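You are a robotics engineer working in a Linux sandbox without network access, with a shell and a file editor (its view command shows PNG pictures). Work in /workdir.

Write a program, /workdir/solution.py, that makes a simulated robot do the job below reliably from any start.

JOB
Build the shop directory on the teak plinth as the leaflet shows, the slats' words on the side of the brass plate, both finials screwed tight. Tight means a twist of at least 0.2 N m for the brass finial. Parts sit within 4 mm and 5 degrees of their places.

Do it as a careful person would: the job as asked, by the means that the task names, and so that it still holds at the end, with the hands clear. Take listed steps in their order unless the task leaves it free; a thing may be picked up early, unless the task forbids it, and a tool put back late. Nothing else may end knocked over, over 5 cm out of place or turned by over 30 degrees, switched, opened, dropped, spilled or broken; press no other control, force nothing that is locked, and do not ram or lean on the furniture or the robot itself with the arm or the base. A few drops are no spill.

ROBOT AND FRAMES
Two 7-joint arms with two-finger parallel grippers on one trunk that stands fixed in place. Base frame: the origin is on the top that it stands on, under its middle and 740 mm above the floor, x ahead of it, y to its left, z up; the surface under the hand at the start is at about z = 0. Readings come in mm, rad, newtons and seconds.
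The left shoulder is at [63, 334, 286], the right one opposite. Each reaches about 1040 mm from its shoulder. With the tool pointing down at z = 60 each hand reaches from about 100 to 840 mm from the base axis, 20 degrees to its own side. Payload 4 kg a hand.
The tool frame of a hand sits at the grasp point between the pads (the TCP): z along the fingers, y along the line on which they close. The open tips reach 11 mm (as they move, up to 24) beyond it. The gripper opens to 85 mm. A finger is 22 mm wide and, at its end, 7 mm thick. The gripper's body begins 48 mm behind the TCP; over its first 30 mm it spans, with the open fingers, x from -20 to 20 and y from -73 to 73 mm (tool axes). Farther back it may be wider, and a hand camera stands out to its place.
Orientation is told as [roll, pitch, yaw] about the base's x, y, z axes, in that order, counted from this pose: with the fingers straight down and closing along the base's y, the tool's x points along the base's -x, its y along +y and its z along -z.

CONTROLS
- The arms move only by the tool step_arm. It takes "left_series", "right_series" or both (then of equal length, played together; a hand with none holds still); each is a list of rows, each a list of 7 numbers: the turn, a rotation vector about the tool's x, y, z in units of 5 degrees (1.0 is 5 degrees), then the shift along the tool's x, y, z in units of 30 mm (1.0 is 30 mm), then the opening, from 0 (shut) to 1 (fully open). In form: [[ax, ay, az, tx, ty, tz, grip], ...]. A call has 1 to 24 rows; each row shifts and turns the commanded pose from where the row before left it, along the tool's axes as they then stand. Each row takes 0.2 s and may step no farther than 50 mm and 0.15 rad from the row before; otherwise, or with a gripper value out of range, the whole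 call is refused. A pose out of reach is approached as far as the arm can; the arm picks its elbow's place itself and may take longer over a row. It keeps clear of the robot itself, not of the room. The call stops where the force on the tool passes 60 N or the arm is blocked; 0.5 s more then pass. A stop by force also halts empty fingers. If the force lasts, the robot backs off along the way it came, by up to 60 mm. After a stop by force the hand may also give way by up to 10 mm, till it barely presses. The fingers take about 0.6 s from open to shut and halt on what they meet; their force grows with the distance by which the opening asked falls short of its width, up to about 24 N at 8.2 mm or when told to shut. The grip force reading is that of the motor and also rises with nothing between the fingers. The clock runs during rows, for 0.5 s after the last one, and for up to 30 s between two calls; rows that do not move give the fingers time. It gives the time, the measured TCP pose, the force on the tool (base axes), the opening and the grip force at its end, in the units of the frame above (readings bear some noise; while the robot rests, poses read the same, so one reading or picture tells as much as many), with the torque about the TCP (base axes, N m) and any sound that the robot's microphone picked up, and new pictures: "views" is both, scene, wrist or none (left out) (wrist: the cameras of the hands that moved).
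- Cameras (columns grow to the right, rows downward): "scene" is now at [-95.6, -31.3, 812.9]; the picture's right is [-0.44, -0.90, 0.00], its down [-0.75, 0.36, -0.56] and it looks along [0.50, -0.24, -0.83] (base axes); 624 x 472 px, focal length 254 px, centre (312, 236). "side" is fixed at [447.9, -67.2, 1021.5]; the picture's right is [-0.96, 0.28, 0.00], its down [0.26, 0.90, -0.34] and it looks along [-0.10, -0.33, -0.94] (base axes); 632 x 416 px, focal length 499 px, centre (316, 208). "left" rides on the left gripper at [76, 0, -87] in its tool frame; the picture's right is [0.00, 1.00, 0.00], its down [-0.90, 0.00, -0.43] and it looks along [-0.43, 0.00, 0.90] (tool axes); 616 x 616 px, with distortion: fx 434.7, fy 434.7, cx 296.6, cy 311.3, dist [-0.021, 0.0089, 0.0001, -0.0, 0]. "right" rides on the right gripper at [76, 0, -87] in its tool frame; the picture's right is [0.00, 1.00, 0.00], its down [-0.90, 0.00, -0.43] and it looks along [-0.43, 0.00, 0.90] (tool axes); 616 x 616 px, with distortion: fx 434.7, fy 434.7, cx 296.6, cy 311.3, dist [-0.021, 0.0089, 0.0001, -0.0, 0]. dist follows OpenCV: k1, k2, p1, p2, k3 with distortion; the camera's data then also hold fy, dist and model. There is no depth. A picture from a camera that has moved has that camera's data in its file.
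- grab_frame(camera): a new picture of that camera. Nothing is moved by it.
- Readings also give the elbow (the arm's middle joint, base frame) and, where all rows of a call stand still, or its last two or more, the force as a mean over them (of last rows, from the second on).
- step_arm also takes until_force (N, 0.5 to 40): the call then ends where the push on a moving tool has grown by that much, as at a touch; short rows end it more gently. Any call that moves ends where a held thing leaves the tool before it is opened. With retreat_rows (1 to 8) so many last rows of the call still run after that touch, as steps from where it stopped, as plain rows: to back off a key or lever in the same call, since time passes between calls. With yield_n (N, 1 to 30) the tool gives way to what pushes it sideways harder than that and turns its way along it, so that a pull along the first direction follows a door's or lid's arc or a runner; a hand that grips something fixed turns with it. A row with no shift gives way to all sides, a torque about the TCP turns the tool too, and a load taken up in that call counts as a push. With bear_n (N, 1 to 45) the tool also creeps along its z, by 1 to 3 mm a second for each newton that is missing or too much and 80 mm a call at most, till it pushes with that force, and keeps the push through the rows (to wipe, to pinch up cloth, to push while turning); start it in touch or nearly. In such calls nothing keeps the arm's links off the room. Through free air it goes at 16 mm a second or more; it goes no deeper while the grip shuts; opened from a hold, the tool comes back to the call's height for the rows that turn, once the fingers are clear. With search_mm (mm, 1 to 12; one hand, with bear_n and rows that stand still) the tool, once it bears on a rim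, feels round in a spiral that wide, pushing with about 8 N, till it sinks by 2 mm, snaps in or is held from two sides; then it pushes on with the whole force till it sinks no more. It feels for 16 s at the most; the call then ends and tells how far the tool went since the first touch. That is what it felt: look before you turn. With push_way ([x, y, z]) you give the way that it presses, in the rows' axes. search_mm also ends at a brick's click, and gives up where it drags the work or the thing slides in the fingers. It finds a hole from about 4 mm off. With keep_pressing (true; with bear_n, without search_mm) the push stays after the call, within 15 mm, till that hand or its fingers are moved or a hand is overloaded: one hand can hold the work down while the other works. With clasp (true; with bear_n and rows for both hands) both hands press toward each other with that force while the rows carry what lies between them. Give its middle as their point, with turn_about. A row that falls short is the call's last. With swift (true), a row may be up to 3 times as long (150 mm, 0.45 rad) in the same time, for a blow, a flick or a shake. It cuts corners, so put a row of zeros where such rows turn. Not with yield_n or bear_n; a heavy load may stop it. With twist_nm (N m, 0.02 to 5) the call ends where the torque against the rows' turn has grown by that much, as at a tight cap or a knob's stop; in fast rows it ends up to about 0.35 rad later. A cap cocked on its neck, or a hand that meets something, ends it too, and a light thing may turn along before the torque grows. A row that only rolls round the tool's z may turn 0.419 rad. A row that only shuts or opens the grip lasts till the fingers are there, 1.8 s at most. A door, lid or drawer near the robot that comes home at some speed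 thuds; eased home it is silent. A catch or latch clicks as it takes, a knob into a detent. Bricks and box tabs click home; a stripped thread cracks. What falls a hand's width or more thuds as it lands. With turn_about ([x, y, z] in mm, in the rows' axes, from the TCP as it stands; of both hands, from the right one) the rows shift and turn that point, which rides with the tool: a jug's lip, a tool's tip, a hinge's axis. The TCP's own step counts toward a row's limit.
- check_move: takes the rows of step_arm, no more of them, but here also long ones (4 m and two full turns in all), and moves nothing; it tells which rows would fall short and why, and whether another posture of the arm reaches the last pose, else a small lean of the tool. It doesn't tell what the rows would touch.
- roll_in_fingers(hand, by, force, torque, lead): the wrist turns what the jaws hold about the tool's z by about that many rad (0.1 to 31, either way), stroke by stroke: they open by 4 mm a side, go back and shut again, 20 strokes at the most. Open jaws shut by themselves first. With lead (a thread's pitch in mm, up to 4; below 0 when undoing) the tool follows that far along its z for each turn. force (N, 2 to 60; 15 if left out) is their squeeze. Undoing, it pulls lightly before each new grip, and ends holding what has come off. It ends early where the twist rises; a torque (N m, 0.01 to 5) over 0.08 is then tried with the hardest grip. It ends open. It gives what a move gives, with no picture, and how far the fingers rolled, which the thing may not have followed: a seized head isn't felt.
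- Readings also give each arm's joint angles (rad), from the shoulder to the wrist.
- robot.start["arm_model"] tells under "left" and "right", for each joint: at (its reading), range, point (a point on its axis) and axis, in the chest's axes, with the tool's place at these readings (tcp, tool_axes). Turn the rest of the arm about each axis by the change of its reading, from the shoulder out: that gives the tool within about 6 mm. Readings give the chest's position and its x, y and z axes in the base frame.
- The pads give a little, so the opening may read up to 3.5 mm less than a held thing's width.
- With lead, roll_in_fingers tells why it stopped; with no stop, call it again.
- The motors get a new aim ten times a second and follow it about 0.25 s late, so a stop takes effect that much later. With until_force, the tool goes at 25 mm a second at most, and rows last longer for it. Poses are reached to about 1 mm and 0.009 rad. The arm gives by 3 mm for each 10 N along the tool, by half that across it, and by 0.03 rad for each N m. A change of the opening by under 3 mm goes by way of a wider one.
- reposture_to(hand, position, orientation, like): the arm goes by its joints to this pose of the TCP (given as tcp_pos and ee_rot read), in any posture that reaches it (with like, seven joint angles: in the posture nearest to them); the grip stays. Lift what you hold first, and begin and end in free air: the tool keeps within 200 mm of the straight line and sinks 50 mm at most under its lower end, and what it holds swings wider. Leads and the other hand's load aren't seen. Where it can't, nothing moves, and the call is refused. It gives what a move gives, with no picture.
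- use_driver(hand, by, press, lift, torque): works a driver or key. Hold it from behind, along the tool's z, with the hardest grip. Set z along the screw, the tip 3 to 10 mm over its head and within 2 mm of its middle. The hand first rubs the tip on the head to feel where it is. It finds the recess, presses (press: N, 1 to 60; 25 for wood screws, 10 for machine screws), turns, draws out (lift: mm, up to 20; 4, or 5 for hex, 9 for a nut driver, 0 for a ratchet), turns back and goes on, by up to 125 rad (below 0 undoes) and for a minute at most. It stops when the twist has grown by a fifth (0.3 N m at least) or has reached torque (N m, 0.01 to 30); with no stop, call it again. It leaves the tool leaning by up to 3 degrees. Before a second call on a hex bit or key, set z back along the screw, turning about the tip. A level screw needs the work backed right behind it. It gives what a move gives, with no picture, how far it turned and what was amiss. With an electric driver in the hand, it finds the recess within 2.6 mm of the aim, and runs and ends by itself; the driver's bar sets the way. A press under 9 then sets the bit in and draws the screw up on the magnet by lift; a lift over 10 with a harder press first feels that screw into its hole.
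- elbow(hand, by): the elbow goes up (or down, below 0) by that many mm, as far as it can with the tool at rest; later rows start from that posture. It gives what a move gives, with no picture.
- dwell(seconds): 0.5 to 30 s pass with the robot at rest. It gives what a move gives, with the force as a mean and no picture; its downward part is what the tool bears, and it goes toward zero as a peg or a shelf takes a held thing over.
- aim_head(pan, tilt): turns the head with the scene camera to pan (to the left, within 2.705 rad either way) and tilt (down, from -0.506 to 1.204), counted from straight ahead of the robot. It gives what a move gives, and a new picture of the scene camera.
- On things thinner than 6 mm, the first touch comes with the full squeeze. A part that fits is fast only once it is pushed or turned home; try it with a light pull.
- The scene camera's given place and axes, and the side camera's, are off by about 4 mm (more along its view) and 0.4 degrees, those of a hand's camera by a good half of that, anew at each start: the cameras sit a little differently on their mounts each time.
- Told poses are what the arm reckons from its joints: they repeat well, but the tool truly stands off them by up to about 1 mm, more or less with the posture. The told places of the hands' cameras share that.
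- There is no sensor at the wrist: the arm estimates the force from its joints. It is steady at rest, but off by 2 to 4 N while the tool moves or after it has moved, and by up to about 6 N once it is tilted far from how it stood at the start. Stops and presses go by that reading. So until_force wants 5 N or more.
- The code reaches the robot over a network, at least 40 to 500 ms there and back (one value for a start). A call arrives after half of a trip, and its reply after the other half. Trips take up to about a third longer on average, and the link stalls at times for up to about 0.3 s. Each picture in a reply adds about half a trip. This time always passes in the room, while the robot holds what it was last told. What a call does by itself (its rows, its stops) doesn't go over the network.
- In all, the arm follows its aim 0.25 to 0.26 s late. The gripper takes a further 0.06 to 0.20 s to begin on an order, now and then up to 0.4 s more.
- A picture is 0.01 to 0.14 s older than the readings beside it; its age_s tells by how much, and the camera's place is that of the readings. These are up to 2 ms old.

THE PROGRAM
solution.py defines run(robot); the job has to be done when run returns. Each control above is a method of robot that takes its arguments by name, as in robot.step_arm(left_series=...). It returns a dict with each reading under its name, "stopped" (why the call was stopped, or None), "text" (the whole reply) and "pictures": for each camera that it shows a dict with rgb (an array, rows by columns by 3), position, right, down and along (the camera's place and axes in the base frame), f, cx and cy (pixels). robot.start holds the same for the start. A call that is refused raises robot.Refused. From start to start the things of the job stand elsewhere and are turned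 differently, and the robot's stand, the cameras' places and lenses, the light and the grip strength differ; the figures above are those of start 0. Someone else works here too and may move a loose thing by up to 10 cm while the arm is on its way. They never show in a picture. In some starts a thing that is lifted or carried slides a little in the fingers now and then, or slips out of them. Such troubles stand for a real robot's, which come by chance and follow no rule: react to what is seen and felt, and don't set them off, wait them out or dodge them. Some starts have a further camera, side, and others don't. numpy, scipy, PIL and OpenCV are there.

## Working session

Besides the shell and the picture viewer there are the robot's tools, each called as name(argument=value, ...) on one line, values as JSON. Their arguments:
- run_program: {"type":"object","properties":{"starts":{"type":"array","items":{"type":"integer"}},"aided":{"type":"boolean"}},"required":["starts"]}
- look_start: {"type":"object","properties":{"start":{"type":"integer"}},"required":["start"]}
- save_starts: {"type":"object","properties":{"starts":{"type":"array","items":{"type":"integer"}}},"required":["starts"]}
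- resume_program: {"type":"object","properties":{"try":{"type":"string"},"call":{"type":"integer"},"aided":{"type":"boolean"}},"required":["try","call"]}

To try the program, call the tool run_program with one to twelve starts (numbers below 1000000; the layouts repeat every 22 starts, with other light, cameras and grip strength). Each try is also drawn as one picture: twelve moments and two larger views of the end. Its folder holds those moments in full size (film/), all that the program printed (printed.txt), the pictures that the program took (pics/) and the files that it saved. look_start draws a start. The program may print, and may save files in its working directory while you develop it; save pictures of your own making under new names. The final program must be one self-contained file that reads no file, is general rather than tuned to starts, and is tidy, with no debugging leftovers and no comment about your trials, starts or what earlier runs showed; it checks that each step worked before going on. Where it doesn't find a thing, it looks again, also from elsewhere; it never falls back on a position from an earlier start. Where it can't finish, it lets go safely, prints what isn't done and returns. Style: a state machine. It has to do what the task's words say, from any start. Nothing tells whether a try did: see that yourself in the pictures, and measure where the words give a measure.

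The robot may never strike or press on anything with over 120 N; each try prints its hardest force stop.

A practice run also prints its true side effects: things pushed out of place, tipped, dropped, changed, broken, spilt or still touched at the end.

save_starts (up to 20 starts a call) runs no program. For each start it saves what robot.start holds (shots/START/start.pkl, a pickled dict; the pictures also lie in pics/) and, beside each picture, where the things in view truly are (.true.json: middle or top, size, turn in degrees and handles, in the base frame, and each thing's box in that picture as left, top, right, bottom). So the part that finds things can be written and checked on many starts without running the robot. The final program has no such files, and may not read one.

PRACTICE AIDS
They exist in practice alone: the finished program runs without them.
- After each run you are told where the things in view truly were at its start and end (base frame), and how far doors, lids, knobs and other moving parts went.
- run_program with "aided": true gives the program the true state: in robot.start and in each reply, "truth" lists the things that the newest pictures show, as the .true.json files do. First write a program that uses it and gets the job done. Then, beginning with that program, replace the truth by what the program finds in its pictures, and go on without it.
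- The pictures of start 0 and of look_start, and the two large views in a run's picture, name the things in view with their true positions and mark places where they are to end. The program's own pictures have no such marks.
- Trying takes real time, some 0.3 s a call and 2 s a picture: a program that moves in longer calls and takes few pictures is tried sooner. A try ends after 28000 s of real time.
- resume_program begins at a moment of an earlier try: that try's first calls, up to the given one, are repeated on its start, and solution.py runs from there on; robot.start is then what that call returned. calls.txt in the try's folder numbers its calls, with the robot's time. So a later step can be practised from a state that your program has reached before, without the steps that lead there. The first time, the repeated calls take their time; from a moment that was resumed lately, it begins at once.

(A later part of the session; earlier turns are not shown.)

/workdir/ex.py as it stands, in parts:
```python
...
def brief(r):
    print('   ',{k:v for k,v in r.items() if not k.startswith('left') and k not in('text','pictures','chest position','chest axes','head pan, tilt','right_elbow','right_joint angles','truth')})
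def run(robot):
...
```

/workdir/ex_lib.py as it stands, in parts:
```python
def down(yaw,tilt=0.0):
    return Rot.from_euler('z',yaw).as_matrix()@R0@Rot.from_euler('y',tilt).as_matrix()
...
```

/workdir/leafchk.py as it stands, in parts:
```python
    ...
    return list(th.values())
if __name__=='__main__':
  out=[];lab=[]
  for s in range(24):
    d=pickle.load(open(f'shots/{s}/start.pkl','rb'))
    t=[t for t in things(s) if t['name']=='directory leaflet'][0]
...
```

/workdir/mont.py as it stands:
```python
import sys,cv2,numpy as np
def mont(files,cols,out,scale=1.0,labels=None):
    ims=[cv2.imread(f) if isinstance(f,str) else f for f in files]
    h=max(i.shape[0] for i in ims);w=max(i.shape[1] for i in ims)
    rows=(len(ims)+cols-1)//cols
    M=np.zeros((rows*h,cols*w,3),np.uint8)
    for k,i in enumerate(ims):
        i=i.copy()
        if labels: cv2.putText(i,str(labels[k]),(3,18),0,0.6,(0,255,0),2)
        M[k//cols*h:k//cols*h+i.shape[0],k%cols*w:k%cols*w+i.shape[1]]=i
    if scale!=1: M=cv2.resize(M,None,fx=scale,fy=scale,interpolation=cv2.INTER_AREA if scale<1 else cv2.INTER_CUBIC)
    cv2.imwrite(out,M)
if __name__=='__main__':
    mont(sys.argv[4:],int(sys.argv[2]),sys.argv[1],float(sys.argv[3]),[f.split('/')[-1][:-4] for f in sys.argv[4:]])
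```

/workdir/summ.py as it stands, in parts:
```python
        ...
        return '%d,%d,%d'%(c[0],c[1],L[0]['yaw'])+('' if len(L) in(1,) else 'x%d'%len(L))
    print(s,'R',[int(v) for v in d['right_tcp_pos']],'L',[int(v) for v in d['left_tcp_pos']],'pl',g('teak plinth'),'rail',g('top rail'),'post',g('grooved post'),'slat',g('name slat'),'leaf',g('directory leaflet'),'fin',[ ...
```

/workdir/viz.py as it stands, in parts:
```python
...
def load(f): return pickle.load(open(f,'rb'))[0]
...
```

View /workdir/tmp/a.png

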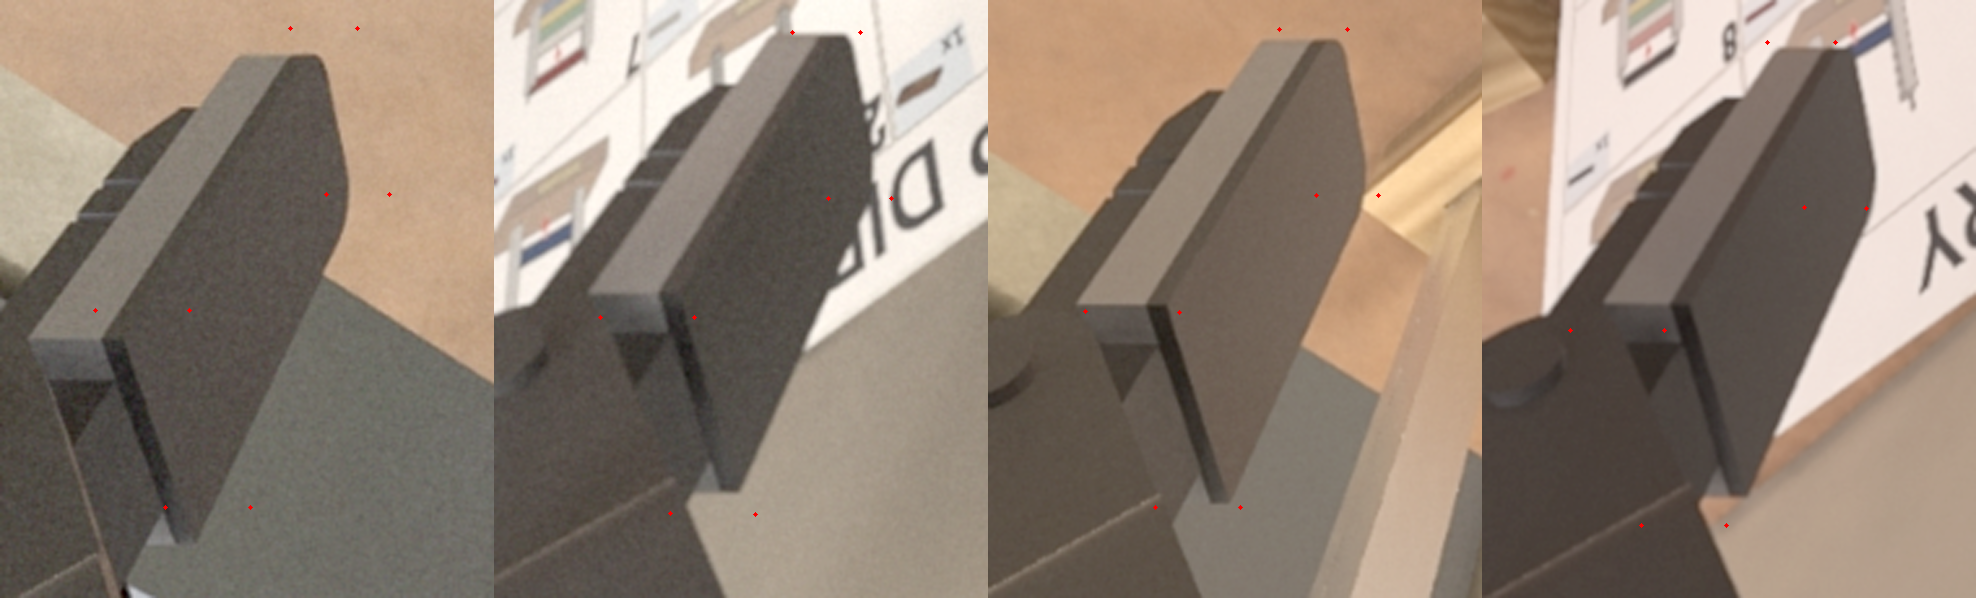

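```bash
mkdir -p /workdir/src; cd /workdir; cat > src/a_geom.py <<'E'
import itertools
import math

import cv2
import numpy as np
from scipy.spatial.transform import Rotation

# ---------------------------------------------------------------- geometry

UP = np.array([0.0, 0.0, 1.0])
TOOL_DOWN = np.diag([-1.0, 1.0, -1.0])


def vec(*values):
    return np.array(values, float)


def norm(v):
    return float(np.linalg.norm(v))


def unit(v):
    return np.asarray(v, float) / norm(v)


def wrap(angle, period=2 * math.pi):
    return (angle + period / 2) % period - period / 2


def heading(v):
    return math.atan2(v[1], v[0])


def direction(yaw):
    return vec(math.cos(yaw), math.sin(yaw), 0)


def at_height(point, z):
    return vec(point[0], point[1], z)


def turn(rotvec):
    return Rotation.from_rotvec(np.asarray(rotvec, float)).as_matrix()


def rotvec_of(matrix):
    return Rotation.from_matrix(matrix).as_rotvec()


class Pose:
    """A rigid frame: origin p in mm and axes R as columns."""

    def __init__(self, p=(0, 0, 0), R=None):
        self.p = np.array(p, float)
        self.R = np.eye(3) if R is None else np.array(R, float)

    @staticmethod
    def upright(p, yaw):
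        return Pose(p, turn(UP * yaw))

    def __matmul__(self, other):
        if isinstance(other, Pose):
            return Pose(self.p + self.R @ other.p, self.R @ other.R)
        return np.asarray(other, float) @ self.R.T + self.p

    def inverse(self):
        return Pose(-self.R.T @ self.p, self.R.T)

    def shifted(self, by):
        return Pose(self.p + by, self.R)

    def nudged(self, step):
        """Moved by a shift (mm) and a rotation vector, both along its own axes."""
        return self @ Pose(step[:3], turn(step[3:]))

    def turned(self, rotvec, about):
        """Turned by a rotation vector about a point, both in the parent frame."""
        R = turn(rotvec)
        return Pose(about + R @ (self.p - about), R @ self.R)

    @property
    def yaw(self):
        return heading(self.R[:, 0])

    @property
    def lean(self):
        return math.acos(min(1.0, abs(self.R[2, 2])))


def tool_down(p, side, lean=0.0):
    """A tool pose with the fingers down and the camera toward the heading side.

    A positive lean swings the wrist away from the camera, which then looks more steeply down.
    """
    return Pose(p, turn(UP * (side + math.pi)) @ TOOL_DOWN @ turn([0, lean, 0]))

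E
cat > src/b_view.py <<'E'

# ---------------------------------------------------------------- pictures

CAMERA_TILT = math.asin(0.4304)
CAMERA_MOUNT = Pose([76, 0, -87], np.array([
    [0, 1, 0],
    [-math.cos(CAMERA_TILT), 0, -math.sin(CAMERA_TILT)],
    [-math.sin(CAMERA_TILT), 0, math.cos(CAMERA_TILT)]]).T)


class View:
    """A picture with its camera. A hand camera's view also knows the tool's pose."""

    def __init__(self, picture, mount=None, opening=None):
        self.rgb = np.asarray(picture["rgb"], np.float32)[..., :3]
        axes = np.array([picture["right"], picture["down"], picture["along"]], float).T
        self.camera = Pose(picture["position"], turn(rotvec_of(axes)))
        self.focal = vec(picture["f"], picture.get("fy", picture["f"]))
        self.centre = vec(picture["cx"], picture["cy"])
        self.dist = np.array(picture.get("dist", np.zeros(5)), float)
        self.tone = cv2.GaussianBlur(np.log(self.rgb + 20), (0, 0), 0.6)
        self.free = np.ones(self.rgb.shape[:2], np.float32)
        if mount is not None:
            self.tool = self.camera @ CAMERA_MOUNT.inverse()
            self.camera = self.tool @ mount
            if opening is not None:
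                for corners in finger_hulls(opening):
                    self.hide(self.tool @ corners)

    def project(self, points):
        local = (np.asarray(points, float) - self.camera.p) @ self.camera.R
        xy = local[..., :2] / np.maximum(local[..., 2:], 1e-3)
        r2 = np.minimum((xy ** 2).sum(-1, keepdims=True), 4.0)
        return self.centre + self.focal * xy * (1 + self.dist[0] * r2 + self.dist[1] * r2 ** 2)

    def ray(self, pixel):
        bent = (np.asarray(pixel, float) - self.centre) / self.focal
        xy = bent
        for _ in range(3):
            r2 = xy @ xy
            xy = bent / (1 + self.dist[0] * r2 + self.dist[1] * r2 ** 2)
        return unit(self.camera.R @ [xy[0], xy[1], 1])

    def on_level(self, pixel, z):
        ray = self.ray(pixel)
        return self.camera.p + ray * (z - self.camera.p[2]) / ray[2]

    def hide(self, corners):
        """Leaves out of all measurements what a convex body covers."""
        pixels = np.clip(self.project(corners), -5000, 5000).astype(np.int32)
        cv2.fillConvexPoly(self.free, cv2.convexHull(pixels), 0.0)

    def sample(self, image, pixels):
        pixels = np.clip(pixels, -5000, 5000).astype(np.float32)
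        grid = pixels.reshape(-1, pixels.shape[-2], 2)
        values = cv2.remap(image, grid[..., 0], grid[..., 1], cv2.INTER_LINEAR)
        return values.reshape(pixels.shape[:-1] + image.shape[2:])

    def sees(self, points):
        return self.sample(self.free, self.project(np.atleast_2d(points))) > 0.99

    def colours(self, points):
        """The colours at those of the points that are in sight."""
        return self.sample(self.rgb, self.project(points))[self.sees(points)]


class Edges:
    """Straight edges of a part, cut into pieces of a few points each."""

    POINTS = 6

    def __init__(self, segments, piece=8.0):
        """Each segment is (start, end), followed by the normals of the faces that may show it."""
        points, along, faces = [], [], []
        for start, end, *normals in segments:
            start, end = np.array(start, float), np.array(end, float)
            count = max(1, round(norm(end - start) / piece))
            share = (np.arange(count * self.POINTS) + 0.5) / (count * self.POINTS)
            points.append((start + share[:, None] * (end - start)).reshape(count, self.POINTS, 3))
            along += [unit(end - start)] * count
            faces += [[normals[0], normals[-1]] if normals else np.zeros((2, 3))] * count
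        self.points = np.concatenate(points)
        self.along = np.array(along)
        self.faces = np.array(faces, float)

    def facing(self, eye):
        sight = eye - self.points.mean(1)
        sight /= np.linalg.norm(sight, axis=1, keepdims=True)
        return (np.einsum("nkj,nj->nk", self.faces, sight).max(1) > 0.03) | ~self.faces.any((1, 2))


def edge_profiles(view, edges, pose, reach):
    """For each piece in sight: its index, its normal in the picture and the contrast along that."""
    points = pose @ edges.points
    pixels = view.project(points)
    along = view.project(points.mean(1) + 0.1 * edges.along @ pose.R.T) - view.project(points.mean(1))
    normal = along[:, ::-1] * [1, -1] / (np.linalg.norm(along, axis=1, keepdims=True) + 1e-9)
    shown = (view.sample(view.free, pixels).min(1) > 0.99) & edges.facing(pose.inverse() @ view.camera.p)
    index = np.flatnonzero(shown)
    offsets = np.arange(-2 * round(reach) - 4, 2 * round(reach) + 5) / 2
    if not len(index):
        return index, normal[index], offsets[2:-2], np.zeros((0, len(offsets) - 4))
    probes = pixels[index, :, None] + normal[index, None, None] * offsets[:, None]
    profile = view.sample(view.tone, probes).mean(1)
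    usable = view.sample(view.free, probes).min(1) > 0.99
    contrast = np.linalg.norm(profile[:, 4:] - profile[:, :-4], axis=2) * (usable[:, 4:] & usable[:, :-4])
    return index, normal[index], offsets[2:-2], contrast


def edge_score(view, edges, pose, reach=1, full=0.25):
    """How well a picture bears out the edges at a pose, from 0 to 1."""
    index, _, _, contrast = edge_profiles(view, edges, pose, reach)
    if len(index) < 4:
        return 0.0
    return float(np.tanh(contrast.max(1) / full).mean())


def fit_edges(views, edges, pose, sigma, reaches=(6, 4, 2, 2), faint=0.04):
    """Pulls a pose onto the edges in the pictures.

    sigma tells how far each of the six freedoms (along the part's axes) may go; 0 locks it.
    Returns the pose and the share of the pieces in sight that lie on an edge.
    """
    sigma = np.array(sigma, float)
    loose = np.flatnonzero(sigma)
    basis = np.eye(6)[:, loose] * sigma[loose]
    state = np.zeros(len(loose))
    middles = edges.points.mean(1)
    share = 0.0
    for reach in reaches:
        current = pose.nudged(basis @ state)
        slopes, gaps, weights = [], [], []
        for view in views:
            index, normal, offsets, contrast = edge_profiles(view, edges, current, reach)
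            if not len(index):
                continue
            inner = contrast[:, 1:-1]
            peaks = (inner >= contrast[:, :-2]) & (inner >= contrast[:, 2:])
            appeal = np.sqrt(inner) * peaks * np.exp(-0.5 * (offsets[1:-1] / reach) ** 2)
            best = appeal.argmax(1) + 1
            before, top, after = (contrast[np.arange(len(index)), best + k] for k in (-1, 0, 1))
            found = (appeal.max(1) > 0) & (top > faint)
            gaps.append(offsets[best] + 0.25 * (after - before) / (2 * top - before - after + 1e-6) * found)
            weights.append(found * np.tanh(top / (4 * faint)))
            here = view.project(current @ middles[index])
            slopes.append(np.stack([
                ((view.project(pose.nudged(basis @ (state + 0.01 * e)) @ middles[index]) - here)
                 * normal).sum(1) / 0.01 for e in np.eye(len(loose))], 1))
        if not gaps:
            return pose, 0.0
        slopes, gaps, weights = np.concatenate(slopes), np.concatenate(gaps), np.concatenate(weights)
        step = np.zeros(len(loose))
        for scale in np.geomspace(reach, max(0.5, reach / 6), 8):
            trust = weights / (1 + ((gaps - slopes @ step) / scale) ** 2) ** 2 / 0.5 ** 2
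            step = np.linalg.solve(slopes.T @ (slopes * trust[:, None]) + np.eye(len(loose)),
                                   slopes.T @ (trust * gaps) - state)
        state += step
        share = float(((np.abs(gaps - slopes @ step) < 1.0) & (weights > 0)).mean())
    return pose.nudged(basis @ state), share

E
cat > calib_fit.py <<'E'
exec(open('src/a_geom.py').read());exec(open('src/b_view.py').read())
import pickle
def pad_edges(g,w=85.2):
    zt,zr,yo,yi,xt,xi,xf=g
    S=[]
    for s in(-1,1):
        y=s*w/2
        S+=[((7,y,zt),(-7,y,zt)),((-11,y,zt-6),(-11,y,zt-30)),((xf,y+s*yo,zt-8),(xf,y+s*yo,zt-36)),((xi,y+s*yi,zt-5),(xi,y+s*yi,zt-36)),
            ((xt,y+s*1.5,zt),(xt,y+s*6,zt)),((11,y+s*2,zr),(11,y+s*6,zr))]
    return Edges(S,4)
def cal(p,g):
    v=View(p,CAMERA_MOUNT);E=pad_edges(g)
    c=[(edge_score(v,E,v.tool.nudged(vec(x,y,z,0,0,0)),1.5),x,y,z) for x in np.arange(-6,6.1,1.5) for y in np.arange(-6,6.1,1) for z in np.arange(-7.5,7.6,1.5)] if 'init' not in p else [p['init']]
    b=max(c);p['init']=b
    P,sh=fit_edges([v],E,v.tool.nudged(vec(*b[1:],0,0,0)),[3,3,3,.004,.004,.004],(5,3,2,2,2))
    return v,E,P,sh
if __name__=='__main__':
    pics=[pickle.load(open(f'shots/{s}/start.pkl','rb'))['pictures'][c] for s in range(24) for c in('left','right')]
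    g=np.array([11,-26.5,7.3,1.3,10,11,11.])
    for it in range(6):
        out=[];res=[]
        for p in pics:
            v,E,P,sh=cal(p,g);M=P.inverse()@v.camera
            out.append([*(M.p-CAMERA_MOUNT.p),*np.degrees(rotvec_of(M.R@CAMERA_MOUNT.R.T)),sh])
            i,n,o,c=edge_profiles(v,E,P,4);gap=o[c.argmax(1)]
            r=np.full(len(E.points),np.nan);k=c.argmax(1).clip(1,c.shape[1]-2);a=np.arange(len(k))
            r[i]=o[k]+0.25*(c[a,k+1]-c[a,k-1])/(2*c[a,k]-c[a,k-1]-c[a,k+1]+1e-6);res.append(r)
        out=np.array(out);r=np.nanmedian(res,0)
        print('g',g.round(2),'mean',np.median(out,0).round(2),'sd',out.std(0).round(2))
        v=View(pics[0],CAMERA_MOUNT);i,n,o,c=edge_profiles(v,E,v.tool,1)
        J=np.stack([((v.project(v.tool@pad_edges(g+0.01*e).points.mean(1))-v.project(v.tool@E.points.mean(1)))*n).sum(1)/0.01 for e in np.eye(7)[:5]],1)
        J2=np.stack([((v.project(v.tool.nudged(0.01*e)@E.points.mean(1))-v.project(v.tool@E.points.mean(1)))*n).sum(1)/0.01 for e in np.eye(6)[:2]],1)
        d=np.linalg.lstsq(np.c_[J,J2],r,rcond=None)[0];g[:5]+=d[:5];g[:2]-=np.median(out,0)[2]
    print(r.round(1));print(out.round(2)[:14]);print(np.sort(out[:,6]).round(2))
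E
time python3 calib_fit.py
```

```text
g [ 11.  -26.5   7.3   1.3  10.   11.   11. ] mean [-0.8   0.42  0.46 -0.08 -0.04 -0.02  0.72] sd [1.69 1.39 2.71 0.14 0.06 0.1  0.04]
g [ 10.59 -26.93   6.48   1.36   8.44  11.    11.  ] mean [-0.75  0.35 -0.01 -0.08  0.01  0.    1.  ] sd [1.67 1.39 2.71 0.14 0.09 0.12 0.07]
g [ 10.62 -26.91   6.48   1.37   8.43  11.    11.  ] mean [-0.74  0.35 -0.02 -0.08  0.01  0.01  1.  ] sd [1.67 1.39 2.71 0.14 0.09 0.12 0.07]
g [ 10.64 -26.89   6.48   1.37   8.43  11.    11.  ] mean [-0.75  0.35  0.01 -0.08  0.01  0.01  1.  ] sd [1.67 1.39 2.71 0.14 0.08 0.12 0.07]
g [ 10.64 -26.9    6.48   1.37   8.42  11.    11.  ] mean [-0.75  0.34  0.   -0.08  0.01  0.01  1.  ] sd [1.67 1.39 2.71 0.14 0.08 0.12 0.07]
g [ 10.64 -26.89   6.48   1.37   8.43  11.    11.  ] mean [-0.75  0.34  0.   -0.08  0.01  0.01  1.  ] sd [1.67 1.39 2.71 0.14 0.08 0.12 0.07]
[-0.  -0.  -0.  -0.  -0.1 -0.1  0.   0.   0.   0.   0.2  0.  -0.1 -0.
 -0.  -0.   0.  -0.   0.   0.   0.   0.   0.   0.   0.  -0.1 -0.1 -0.
 -0.  -0.1 -0.  -0.  -0.  -0.  -0.   0.   0.  -0.2  0.   0.1  0.1  0.
  0.   0.  -0.  -0.  -0.  -0.   0.   0.  -0.   0.  -0.1 -0.1]
[[-0.86 -1.96 -4.77 -0.42 -0.1   0.03  1.  ]
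 [-3.35  1.98  4.72  0.02 -0.04  0.03  1.  ]
 [ 0.81  0.47 -0.15 -0.07 -0.06 -0.05  1.  ]
 [ 0.06  3.07 -2.31 -0.39 -0.15  0.08  0.98]
 [-0.35  1.75  1.23 -0.13  0.08  0.06  1.  ]
 [-1.92  0.08 -0.38 -0.08 -0.    0.15  1.  ]
 [-2.76 -0.08  0.03 -0.1   0.01 -0.04  1.  ]
 [ 0.94  0.24 -1.28  0.23 -0.08 -0.17  1.  ]
 [-2.73 -0.51  2.42 -0.2  -0.14  0.09  1.  ]
 [-1.38  0.95  3.53 -0.06  0.02 -0.03  0.98]
 [ 1.27  2.1  -4.09  0.08 -0.   -0.22  1.  ]
 [-1.23  1.08  1.98 -0.29  0.07  0.07  1.  ]
 [ 0.34 -0.55 -4.58 -0.2   0.06 -0.19  1.  ]
 [ 2.41  1.94 -1.43  0.06 -0.01  0.04  1.  ]]
[0.54 0.98 0.98 0.98 0.98 0.98 0.98 1.   1.   1.   1.   1.   1.   1.
 1.   1.   1.   1.   1.   1.   1.   1.   1.   1.   1.   1.   1.   1.
 1.   1.   1.   1.   1.   1.   1.   1.   1.   1.   1.   1.   1.   1.
 1.   1.   1.   1.   1.   1.  ]
real	0m19.578s
user	0m19.484s
sys	0m0.260s
```

```bash
cd /workdir
cat > src/c_hand.py <<'E'

# ---------------------------------------------------------------- the gripper as its camera sees it

FULL_OPENING = 85.2


def box(xs, ys, zs):
    return np.array(list(itertools.product(xs, ys, zs)), float)


def tip_reach(opening):
    """How far the fingertips stand beyond the TCP."""
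    return float(np.interp(opening, [0, 22, 45, 65, FULL_OPENING], [24, 23.8, 21.8, 17.8, 10.6]))


def finger_hulls(opening):
    """Convex bodies, in the tool frame, that cover the gripper with a small margin."""
    tip, gap = tip_reach(opening), opening / 2
    hulls = [box([-22, 22], [-40, 40], [-48, -80])]
    for side in (-1, 1):
        hulls.append(box([-12, 12], [side * (gap - 0.8), side * (gap + 8)], [tip + 0.5, tip - 40]))
        hulls.append(box([-9, 9], [side * (gap + 6), side * (gap + 15)], [tip - 4, tip - 45]))
        hulls.append(np.vstack([box([-20, 20], [side * (gap + 1), side * (gap + 30)], [tip - 38]),
                                box([-20, 20], [side * 3, side * 75], [-75])]))
    return hulls


def pad_edges():
    """The edges of the fully open pads, in the tool frame."""
    segments = []
    for side in (-1, 1):
        face, rubber, back = (side * (FULL_OPENING / 2 + depth) for depth in (0, 1.37, 6.48))
        segments += [((7, face, 10.64), (-7, face, 10.64)),
                     ((-11, face, 4), (-11, face, -19)),
                     ((11, back, 3), (11, back, -25)),
                     ((11, rubber, 6), (11, rubber, -25)),
                     ((8.43, rubber, 10.64), (8.43, back - side * 0.5, 10.64)),
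                     ((11, rubber + side * 0.6, -26.9), (11, back - side * 0.5, -26.9))]
    return Edges(segments, 4)


def find_mount(picture):
    """The camera's true place on its hand, from a picture of the open pads, or None."""
    view, pads = View(picture, CAMERA_MOUNT), pad_edges()
    shifts = itertools.product(np.arange(-7.5, 8, 1.5), np.arange(-6, 6.5, 1.0), np.arange(-10, 11, 2.0))
    guesses = sorted((view.tool.nudged(vec(*shift, 0, 0, 0)) for shift in shifts),
                     key=lambda tool: -edge_score(view, pads, tool, 1.5))
    fits = [fit_edges([view], pads, tool, [3, 3, 3, 0.004, 0.004, 0.004], (5, 3, 2, 2, 2))
            for tool in guesses[:8]]
    tool, share = max(fits, key=lambda fit: fit[1])
    return tool.inverse() @ view.camera if share > 0.85 else None

E
cat > src/f_arm.py <<'E'

# ---------------------------------------------------------------- arms

TOOL_LENGTH = 309.5
SAFE_HEIGHT = 310.0


class Trouble(Exception):
    """A step did not go as it should."""


class Arm:
    def __init__(self, robot, side):
        self.robot, self.side = robot, side
        self.shoulder = np.array(robot.start["arm_model"][side]["point"][1]) + robot.start["chest position"]
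        self.mount = None
        self.grip = 1.0
        self.read(robot.start)

    def read(self, reply):
        value = lambda name: np.array(reply[f"{self.side}_{name}"], float)
        self.pose = Pose(value("tcp_pos"), Rotation.from_euler("xyz", value("ee_rot")).as_matrix() @ TOOL_DOWN)
        self.force, self.torque = value("contact_force"), value("wrist_torque")
        self.opening, self.joints, self.elbow = float(value("grip_width")), value("joint angles"), value("elbow")
        return reply

    def wrist(self, pose):
        return pose.p - TOOL_LENGTH * pose.R[:, 2]

    def bearing(self, pose):
        return heading(self.wrist(pose) - self.shoulder)

    def roll(self, pose):
        """The wrist's roll at a pose: 0 with the camera turned away from the shoulder."""
        return wrap(heading(pose.R[:, 1]) + math.pi / 2 - self.bearing(pose))

    def path(self, start, goal, swing):
        """Poses from start to goal as a function of the share of the way.

        With swing the hand goes round the shoulder and turns the way that its last joint allows.
        """
        if not swing:
            spin = rotvec_of(goal.R @ start.R.T)
            return lambda t: Pose(start.p + t * (goal.p - start.p), turn(t * spin) @ start.R)
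        roll = self.roll(start)
        if start is self.pose:
            joint = self.joints[6] * (1 if self.side == "right" else -1)
            roll = joint + wrap(roll - joint)
        yaw = wrap(self.bearing(goal) - self.bearing(start)) + self.roll(goal) - roll
        rest = rotvec_of(turn(-UP * yaw) @ goal.R @ start.R.T)
        first, last = start.p - self.shoulder, goal.p - self.shoulder
        sweep = wrap(heading(last) - heading(first))

        def pose_at(t):
            radius = (1 - t) * norm(first[:2]) + t * norm(last[:2])
            p = self.shoulder + radius * direction(heading(first) + t * sweep)
            return Pose(at_height(p, (1 - t) * start.p[2] + t * goal.p[2]),
                        turn(UP * yaw * t) @ turn(t * rest) @ start.R)
        return pose_at

    def waypoints(self, start, goal, stride, swing=False, twist=0.12):
        """The poses of the rows for a move that eases in and out."""
        pose_at = self.path(start, goal, swing)
        probes = [pose_at(t) for t in np.linspace(0, 1, 13)]
        rows = 12 * max(max(norm(b.p - a.p) / stride, norm(rotvec_of(a.R.T @ b.R)) / twist)
                        for a, b in zip(probes, probes[1:]))
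        count = max(1, math.ceil(rows))
        speeds = np.ones(count) if count < 3 else vec(0.33, 0.67, *np.ones(count - 2), 0.67, 0.33)
        return [pose_at(t) for t in np.cumsum(speeds) / speeds.sum()]

    def rows(self, poses):
        steps = [a.inverse() @ b for a, b in zip([self.pose] + poses, poses)]
        return [[*map(float, rotvec_of(step.R) / math.radians(5)), *map(float, step.p / 30), self.grip]
                for step in steps]

    def play(self, rows, **options):
        """Plays rows and returns why they were stopped, or None."""
        for first in range(0, len(rows), 24):
            reply = self.robot.step_arm(**{f"{self.side}_series": rows[first:first + 24]}, **options)
            if self.read(reply)["stopped"]:
                return reply["stopped"]
        return None

    def still(self, count):
        return [[0.0] * 6 + [self.grip]] * count

    def objection(self, *goals):
        """Why the arm could not swing to the first goal and go straight through the others, or None."""
        pose_at = self.path(self.pose, goals[0], True)
        poses = [pose_at(t) for t in (0.25, 0.5, 0.75)] + list(goals)
        text = self.robot.check_move(**{f"{self.side}_series": self.rows(poses)})["text"]
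        return text if "would fall short" in text else None

    def move(self, goal, stride=40.0, swing=False, settle=0, **options):
        return self.play(self.rows(self.waypoints(self.pose, goal, stride, swing)) + self.still(settle), **options)

    def set_opening(self, width):
        self.grip = float(np.clip(width / FULL_OPENING, 0, 1))
        self.play(self.still(1))

    def picture(self):
        return self.robot.grab_frame(camera=self.side)["pictures"][self.side]

    def look(self):
        return View(self.picture(), self.mount, self.opening)

E
cat > ex.py <<'E'
import pickle,time
D=math.radians
def run(robot):
    T={}
    def note(r):
        for t in r.get('truth',[]): T[(t['name'],tuple(np.round(np.array(t['centre'])/3)))]=t
    note(robot.start)
    L,R=Arm(robot,'left'),Arm(robot,'right')
    data={'start':robot.start['pictures']}
    def snap(a,name):
        r=robot.grab_frame(camera=a.side);note(r);data[name]=(r['pictures'][a.side],a.opening)
    def go(a,g,**k):
        s=a.move(g,swing=True,settle=1,**k)
        e=norm(a.pose.p-g.p)
        if s or e>2.5: print('   short',a.side,g.p.round(),round(e,1),s,a.joints)
    R.move(R.pose.shifted(UP*(400-R.pose.p[2])))
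    for az in (-100,-55,-10):
        go(R,tool_down(at_height(R.shoulder+400*direction(D(az)),400),D(az),D(30)));snap(R,'sur%d'%az)
    print('q',R.joints)
    get=lambda n:[t for t in T.values() if t['name']==n]
    P=lambda t,z:at_height(t['centre'],z)
    pl=get('teak plinth')[0];y=D(pl['yaw']);u=direction(y)
    def short(t): return 'ok' if t is None else t[t.find('short:')+7:][:150]
    for t in get('grooved post'):
        for k in range(4):
            g=tool_down(P(t,182),D(t['yaw']+90*k))
            if abs(R.roll(g))<2.2: print('post',t['centre'],round(norm(R.wrist(g.shifted(UP*35))-R.shoulder)),'roll',round(R.roll(g),2),short(R.objection(g.shifted(UP*60),g,g.shifted(UP*35))))
    for s in(-1,1):
        for k in range(4):
            g=tool_down(P(pl,182)+s*80.5*u,y+D(90*k))
            o=R.objection(g.shifted(UP*130),g.shifted(UP*40),g)
            if o: print('socket',s,'roll',round(R.roll(g),2),short(o))
    g=tool_down(P(pl,111)+36*u,y);print('slat in',round(R.roll(g),2),short(R.objection(g.shifted(UP*200),g.shifted(UP*100),g)))
    for t in get('top rail')+get('brass finial'):
        g=tool_down(P(t,26),D(t['yaw']));o=R.objection(g.shifted(UP*300),g.shifted(UP*100),g)
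        if o: print(t['name'],t['centre'],round(R.roll(g),2),short(o))
    go(R,tool_down(P(pl,250)+30*u,y));snap(R,'plinth')
    go(R,tool_down(P(pl,250)+30*u,y-D(90)));snap(R,'plinth-90')
    go(R,tool_down(P(pl,250)+30*u,y+D(90)));snap(R,'plinth90')
    go(R,tool_down(P(pl,330)+30*u,y))
    ps=get('grooved post');c=np.mean([P(t,0) for t in ps],0);az=heading(c-R.shoulder)
    go(R,tool_down(at_height(c,310)-direction(az)*30,az,D(25)));snap(R,'posts')
    t=get('top rail')[0];go(R,tool_down(P(t,320),D(t['yaw'])))
    sl=get('name slat');c=np.mean([P(t,0) for t in sl],0);y=D(sl[0]['yaw'])
    side=min((y+D(90),y-D(90)),key=lambda s:abs(L.roll(tool_down(c,s))))
    L.move(L.pose.shifted(UP*(330-L.pose.p[2])))
    go(L,tool_down(at_height(c,260),side));snap(L,'rack');print('left',L.joints,L.elbow)
    for t in sorted(sl,key=lambda t:t['centre']):
        out=[]
        for s in (y,y+math.pi):
            for off in (0,):
                g=tool_down(P(t,44),s);o=L.objection(g.shifted(UP*216),g.shifted(UP*100),g)
                out.append('%.1f %s'%(L.roll(g),short(o)[:90]))
        print('slat',t['centre'][:2],out)
    data['truth']=list(T.values())
    pickle.dump(data,open('data.pkl','wb'))
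E
cat src/a_geom.py src/b_view.py src/c_hand.py src/f_arm.py ex.py > solution.py
```

```text
(no output)
```

run_program(starts=[0,14], aided=true)

```text
start 0: the program ran to its end; ended at 40 s after 51 calls; force stops 0; side effects: none; picture: runs/007_start0/film.png
truly, at the start (base frame, mm): teak plinth middle [333.0, -377.0, 20.0], turned -39.0 degrees; top rail middle [400.0, -630.0, 7.0], turned -25.0 degrees; grooved post middle [605.0, -411.0, 112.0], turned -43.0 degrees; grooved post middle [664.0, -465.0, 112.0], turned -43.0 degrees; name slat middle [112.0, -148.0, 21.0], turned -43.0 degrees; name slat middle [55.0, -210.0, 21.0], turned -43.0 degrees; name slat middle [198.0, -56.0, 21.0], turned -43.0 degrees; name slat middle [141.0, -117.0, 21.0], turned -43.0 degrees; name slat middle [83.0, -179.0, 21.0], turned -43.0 degrees; name slat middle [169.0, -87.0, 21.0], turned -43.0 degrees; brass finial middle [483.0, -588.0, 12.0], turned -13.0 degrees; brass finial middle [639.0, -593.0, 12.0], turned -47.0 degrees; directory leaflet middle [648.0, -187.0, 133.0], turned -43.0 degrees; post holder middle [634.0, -438.0, 16.0], turned -43.0 degrees
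truly, at the end (base frame, mm): teak plinth middle [333.0, -377.0, 20.0], turned -39.0 degrees; top rail middle [400.0, -630.0, 7.0], turned -25.0 degrees; grooved post middle [605.0, -411.0, 112.0], turned -43.0 degrees; grooved post middle [664.0, -465.0, 112.0], turned -43.0 degrees; name slat middle [112.0, -148.0, 21.0], turned -43.0 degrees; name slat middle [55.0, -210.0, 21.0], turned -43.0 degrees; name slat middle [198.0, -56.0, 21.0], turned -43.0 degrees; name slat middle [141.0, -117.0, 21.0], turned -43.0 degrees; name slat middle [83.0, -179.0, 21.0], turned -43.0 degrees; name slat middle [169.0, -87.0, 21.0], turned -43.0 degrees; brass finial middle [483.0, -588.0, 12.0], turned -13.0 degrees; brass finial middle [639.0, -593.0, 12.0], turned -47.0 degrees; slat holder middle [126.0, -133.0, 9.0], turned -43.0 degrees; post holder middle [634.0, -438.0, 16.0], turned -43.0 degrees; touch-up tin middle [-124.0, 117.0, 8.0], turned -45.0 degrees; fixings packet middle [-202.0, 39.0, 8.0], turned -37.0 degrees
q [-0.119 -0.164  0.066  1.841  0.007  0.939  0.007]
post [605.0, -411.0, 112.0] 602 roll -0.61 ok
post [605.0, -411.0, 112.0] 602 roll 0.96 ok
post [605.0, -411.0, 112.0] 602 roll -2.18 ok
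post [664.0, -465.0, 112.0] 665 roll -0.54 ok
post [664.0, -465.0, 112.0] 665 roll 1.03 ok
post [664.0, -465.0, 112.0] 665 roll -2.11 ok
slat in -0.47 ok
left [ 1.353  0.417 -0.112  1.484  0.049  1.241  0.852] [102.1 165.1 670.8]
slat [55.0, -210.0] ['0.8 row 5, 6 (row 5: the arm would meet the other arm; short by 57.0 mm and 0.0 rad; no clear ', '-2.3 ok']
slat [83.0, -179.0] ['0.8 ok', '-2.4 ok']
slat [112.0, -148.0] ['0.7 ok', '-2.4 ok']
slat [141.0, -117.0] ['0.6 ok', '-2.5 ok']
slat [169.0, -87.0] ['0.6 ok', '-2.6 ok']
slat [198.0, -56.0] ['0.5 ok', '-2.7 ok']

start 14: the program ran to its end; ended at 50 s after 51 calls; force stops 0; side effects: none; picture: runs/007_start14/film.png
truly, at the start (base frame, mm): teak plinth middle [36.0, -528.0, 20.0], turned -79.0 degrees; top rail middle [-160.0, -716.0, 7.0], turned -93.0 degrees; grooved post middle [167.0, -806.0, 112.0], turned -96.0 degrees; grooved post middle [158.0, -885.0, 112.0], turned -96.0 degrees; name slat middle [-9.0, -175.0, 21.0], turned -94.0 degrees; name slat middle [-93.0, -169.0, 21.0], turned -94.0 degrees; name slat middle [116.0, -183.0, 21.0], turned -94.0 degrees; name slat middle [32.0, -178.0, 21.0], turned -94.0 degrees; name slat middle [-51.0, -172.0, 21.0], turned -94.0 degrees; name slat middle [74.0, -180.0, 21.0], turned -94.0 degrees; brass finial middle [15.0, -769.0, 12.0], turned -127.0 degrees; brass finial middle [37.0, -833.0, 12.0], turned -111.0 degrees; directory leaflet middle [326.0, -498.0, 133.0], turned -106.0 degrees; reflective tape roll middle [410.0, -20.0, 13.0], turned -90.0 degrees
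truly, at the end (base frame, mm): teak plinth middle [36.0, -528.0, 20.0], turned -79.0 degrees; top rail middle [-160.0, -716.0, 7.0], turned -93.0 degrees; grooved post middle [167.0, -806.0, 112.0], turned -96.0 degrees; grooved post middle [158.0, -885.0, 112.0], turned -96.0 degrees; name slat middle [-9.0, -175.0, 21.0], turned -94.0 degrees; name slat middle [-93.0, -169.0, 21.0], turned -94.0 degrees; name slat middle [116.0, -183.0, 21.0], turned -94.0 degrees; name slat middle [32.0, -178.0, 21.0], turned -94.0 degrees; name slat middle [-51.0, -172.0, 21.0], turned -94.0 degrees; name slat middle [74.0, -180.0, 21.0], turned -94.0 degrees; brass finial middle [15.0, -769.0, 12.0], turned -127.0 degrees; brass finial middle [37.0, -833.0, 12.0], turned -111.0 degrees; slat holder middle [11.0, -176.0, 9.0], turned -94.0 degrees; touch-up tin middle [45.0, 170.0, 8.0], turned -90.0 degrees; fixings packet middle [-65.0, 170.0, 8.0], turned -82.0 degrees
q [ 0.171 -0.178  0.297  1.85   0.089  0.937 -0.072]
post [167.0, -806.0, 112.0] 539 roll -0.33 ok
post [167.0, -806.0, 112.0] 539 roll 1.24 ok
post [167.0, -806.0, 112.0] 539 roll -1.9 ok
post [158.0, -885.0, 112.0] 608 roll -0.28 ok
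post [158.0, -885.0, 112.0] 608 roll 1.29 ok
post [158.0, -885.0, 112.0] 608 roll -1.85 ok
socket -1 roll -2.62 row 6 (row 6: the arm would meet the robot's body; short by 10.0 mm and 0.0 rad; no clear posture reaches the last pose from here; it does with the to
slat in 0.27 ok
left [ 1.398  0.56  -0.459  1.309  0.243  1.33   1.354] [103.9 113.  644.1]
slat [-93.0, -169.0] ['0.2 ok', '-2.9 ok']
slat [-51.0, -172.0] ['0.2 ok', '-3.0 ok']
slat [-9.0, -175.0] ['0.1 ok', '-3.1 ok']
slat [32.0, -178.0] ['-0.0 ok', '3.1 ok']
slat [74.0, -180.0] ['-0.1 row 5, 6 (row 5: the arm would meet the other arm; short by 62.0 mm and 0.0 rad; another p', '3.1 ok']
slat [116.0, -183.0] ['-0.2 ok', '3.0 ok']
```

```bash
cd /workdir; cat runs/00[78]*/printed.txt
```

```text
q [-0.119 -0.164  0.066  1.841  0.007  0.939  0.007]
post [605.0, -411.0, 112.0] 602 roll -0.61 ok
post [605.0, -411.0, 112.0] 602 roll 0.96 ok
post [605.0, -411.0, 112.0] 602 roll -2.18 ok
post [664.0, -465.0, 112.0] 665 roll -0.54 ok
post [664.0, -465.0, 112.0] 665 roll 1.03 ok
post [664.0, -465.0, 112.0] 665 roll -2.11 ok
slat in -0.47 ok
left [ 1.353  0.417 -0.112  1.484  0.049  1.241  0.852] [102.1 165.1 670.8]
slat [55.0, -210.0] ['0.8 row 5, 6 (row 5: the arm would meet the other arm; short by 57.0 mm and 0.0 rad; no clear ', '-2.3 ok']
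slat [83.0, -179.0] ['0.8 ok', '-2.4 ok']
slat [112.0, -148.0] ['0.7 ok', '-2.4 ok']
slat [141.0, -117.0] ['0.6 ok', '-2.5 ok']
slat [169.0, -87.0] ['0.6 ok', '-2.6 ok']
slat [198.0, -56.0] ['0.5 ok', '-2.7 ok']
q [ 0.171 -0.178  0.297  1.85   0.089  0.937 -0.072]
post [167.0, -806.0, 112.0] 539 roll -0.33 ok
post [167.0, -806.0, 112.0] 539 roll 1.24 ok
post [167.0, -806.0, 112.0] 539 roll -1.9 ok
post [158.0, -885.0, 112.0] 608 roll -0.28 ok
post [158.0, -885.0, 112.0] 608 roll 1.29 ok
post [158.0, -885.0, 112.0] 608 roll -1.85 ok
socket -1 roll -2.62 row 6 (row 6: the arm would meet the robot's body; short by 10.0 mm and 0.0 rad; no clear posture reaches the last pose from here; it does with the to
slat in 0.27 ok
left [ 1.398  0.56  -0.459  1.309  0.243  1.33   1.354] [103.9 113.  644.1]
slat [-93.0, -169.0] ['0.2 ok', '-2.9 ok']
slat [-51.0, -172.0] ['0.2 ok', '-3.0 ok']
slat [-9.0, -175.0] ['0.1 ok', '-3.1 ok']
slat [32.0, -178.0] ['-0.0 ok', '3.1 ok']
slat [74.0, -180.0] ['-0.1 row 5, 6 (row 5: the arm would meet the other arm; short by 62.0 mm and 0.0 rad; another p', '3.1 ok']
slat [116.0, -183.0] ['-0.2 ok', '3.0 ok']
```

```bash
cd /workdir; cat > quiet.py <<'E'
import builtins as _b
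_log=open('log.txt','w')
def print(*a,**k): _b.print(*a,**k,file=_log,flush=True)
E
cat src/a_geom.py src/b_view.py src/c_hand.py src/f_arm.py quiet.py ex.py > solution.py
python3 - <<'E'
import pickle
from mont import *
ims=[]
for s in (0,14):
    d=pickle.load(open(f'runs/007_start{s}/data.pkl','rb'))
    ims+=[d[k][0]['rgb'][...,::-1] for k in ('sur-100','sur-55','sur-10','posts','rack')]
mont(ims,5,'tmp/a.png',0.62)
E
```

```text
(no output)
```

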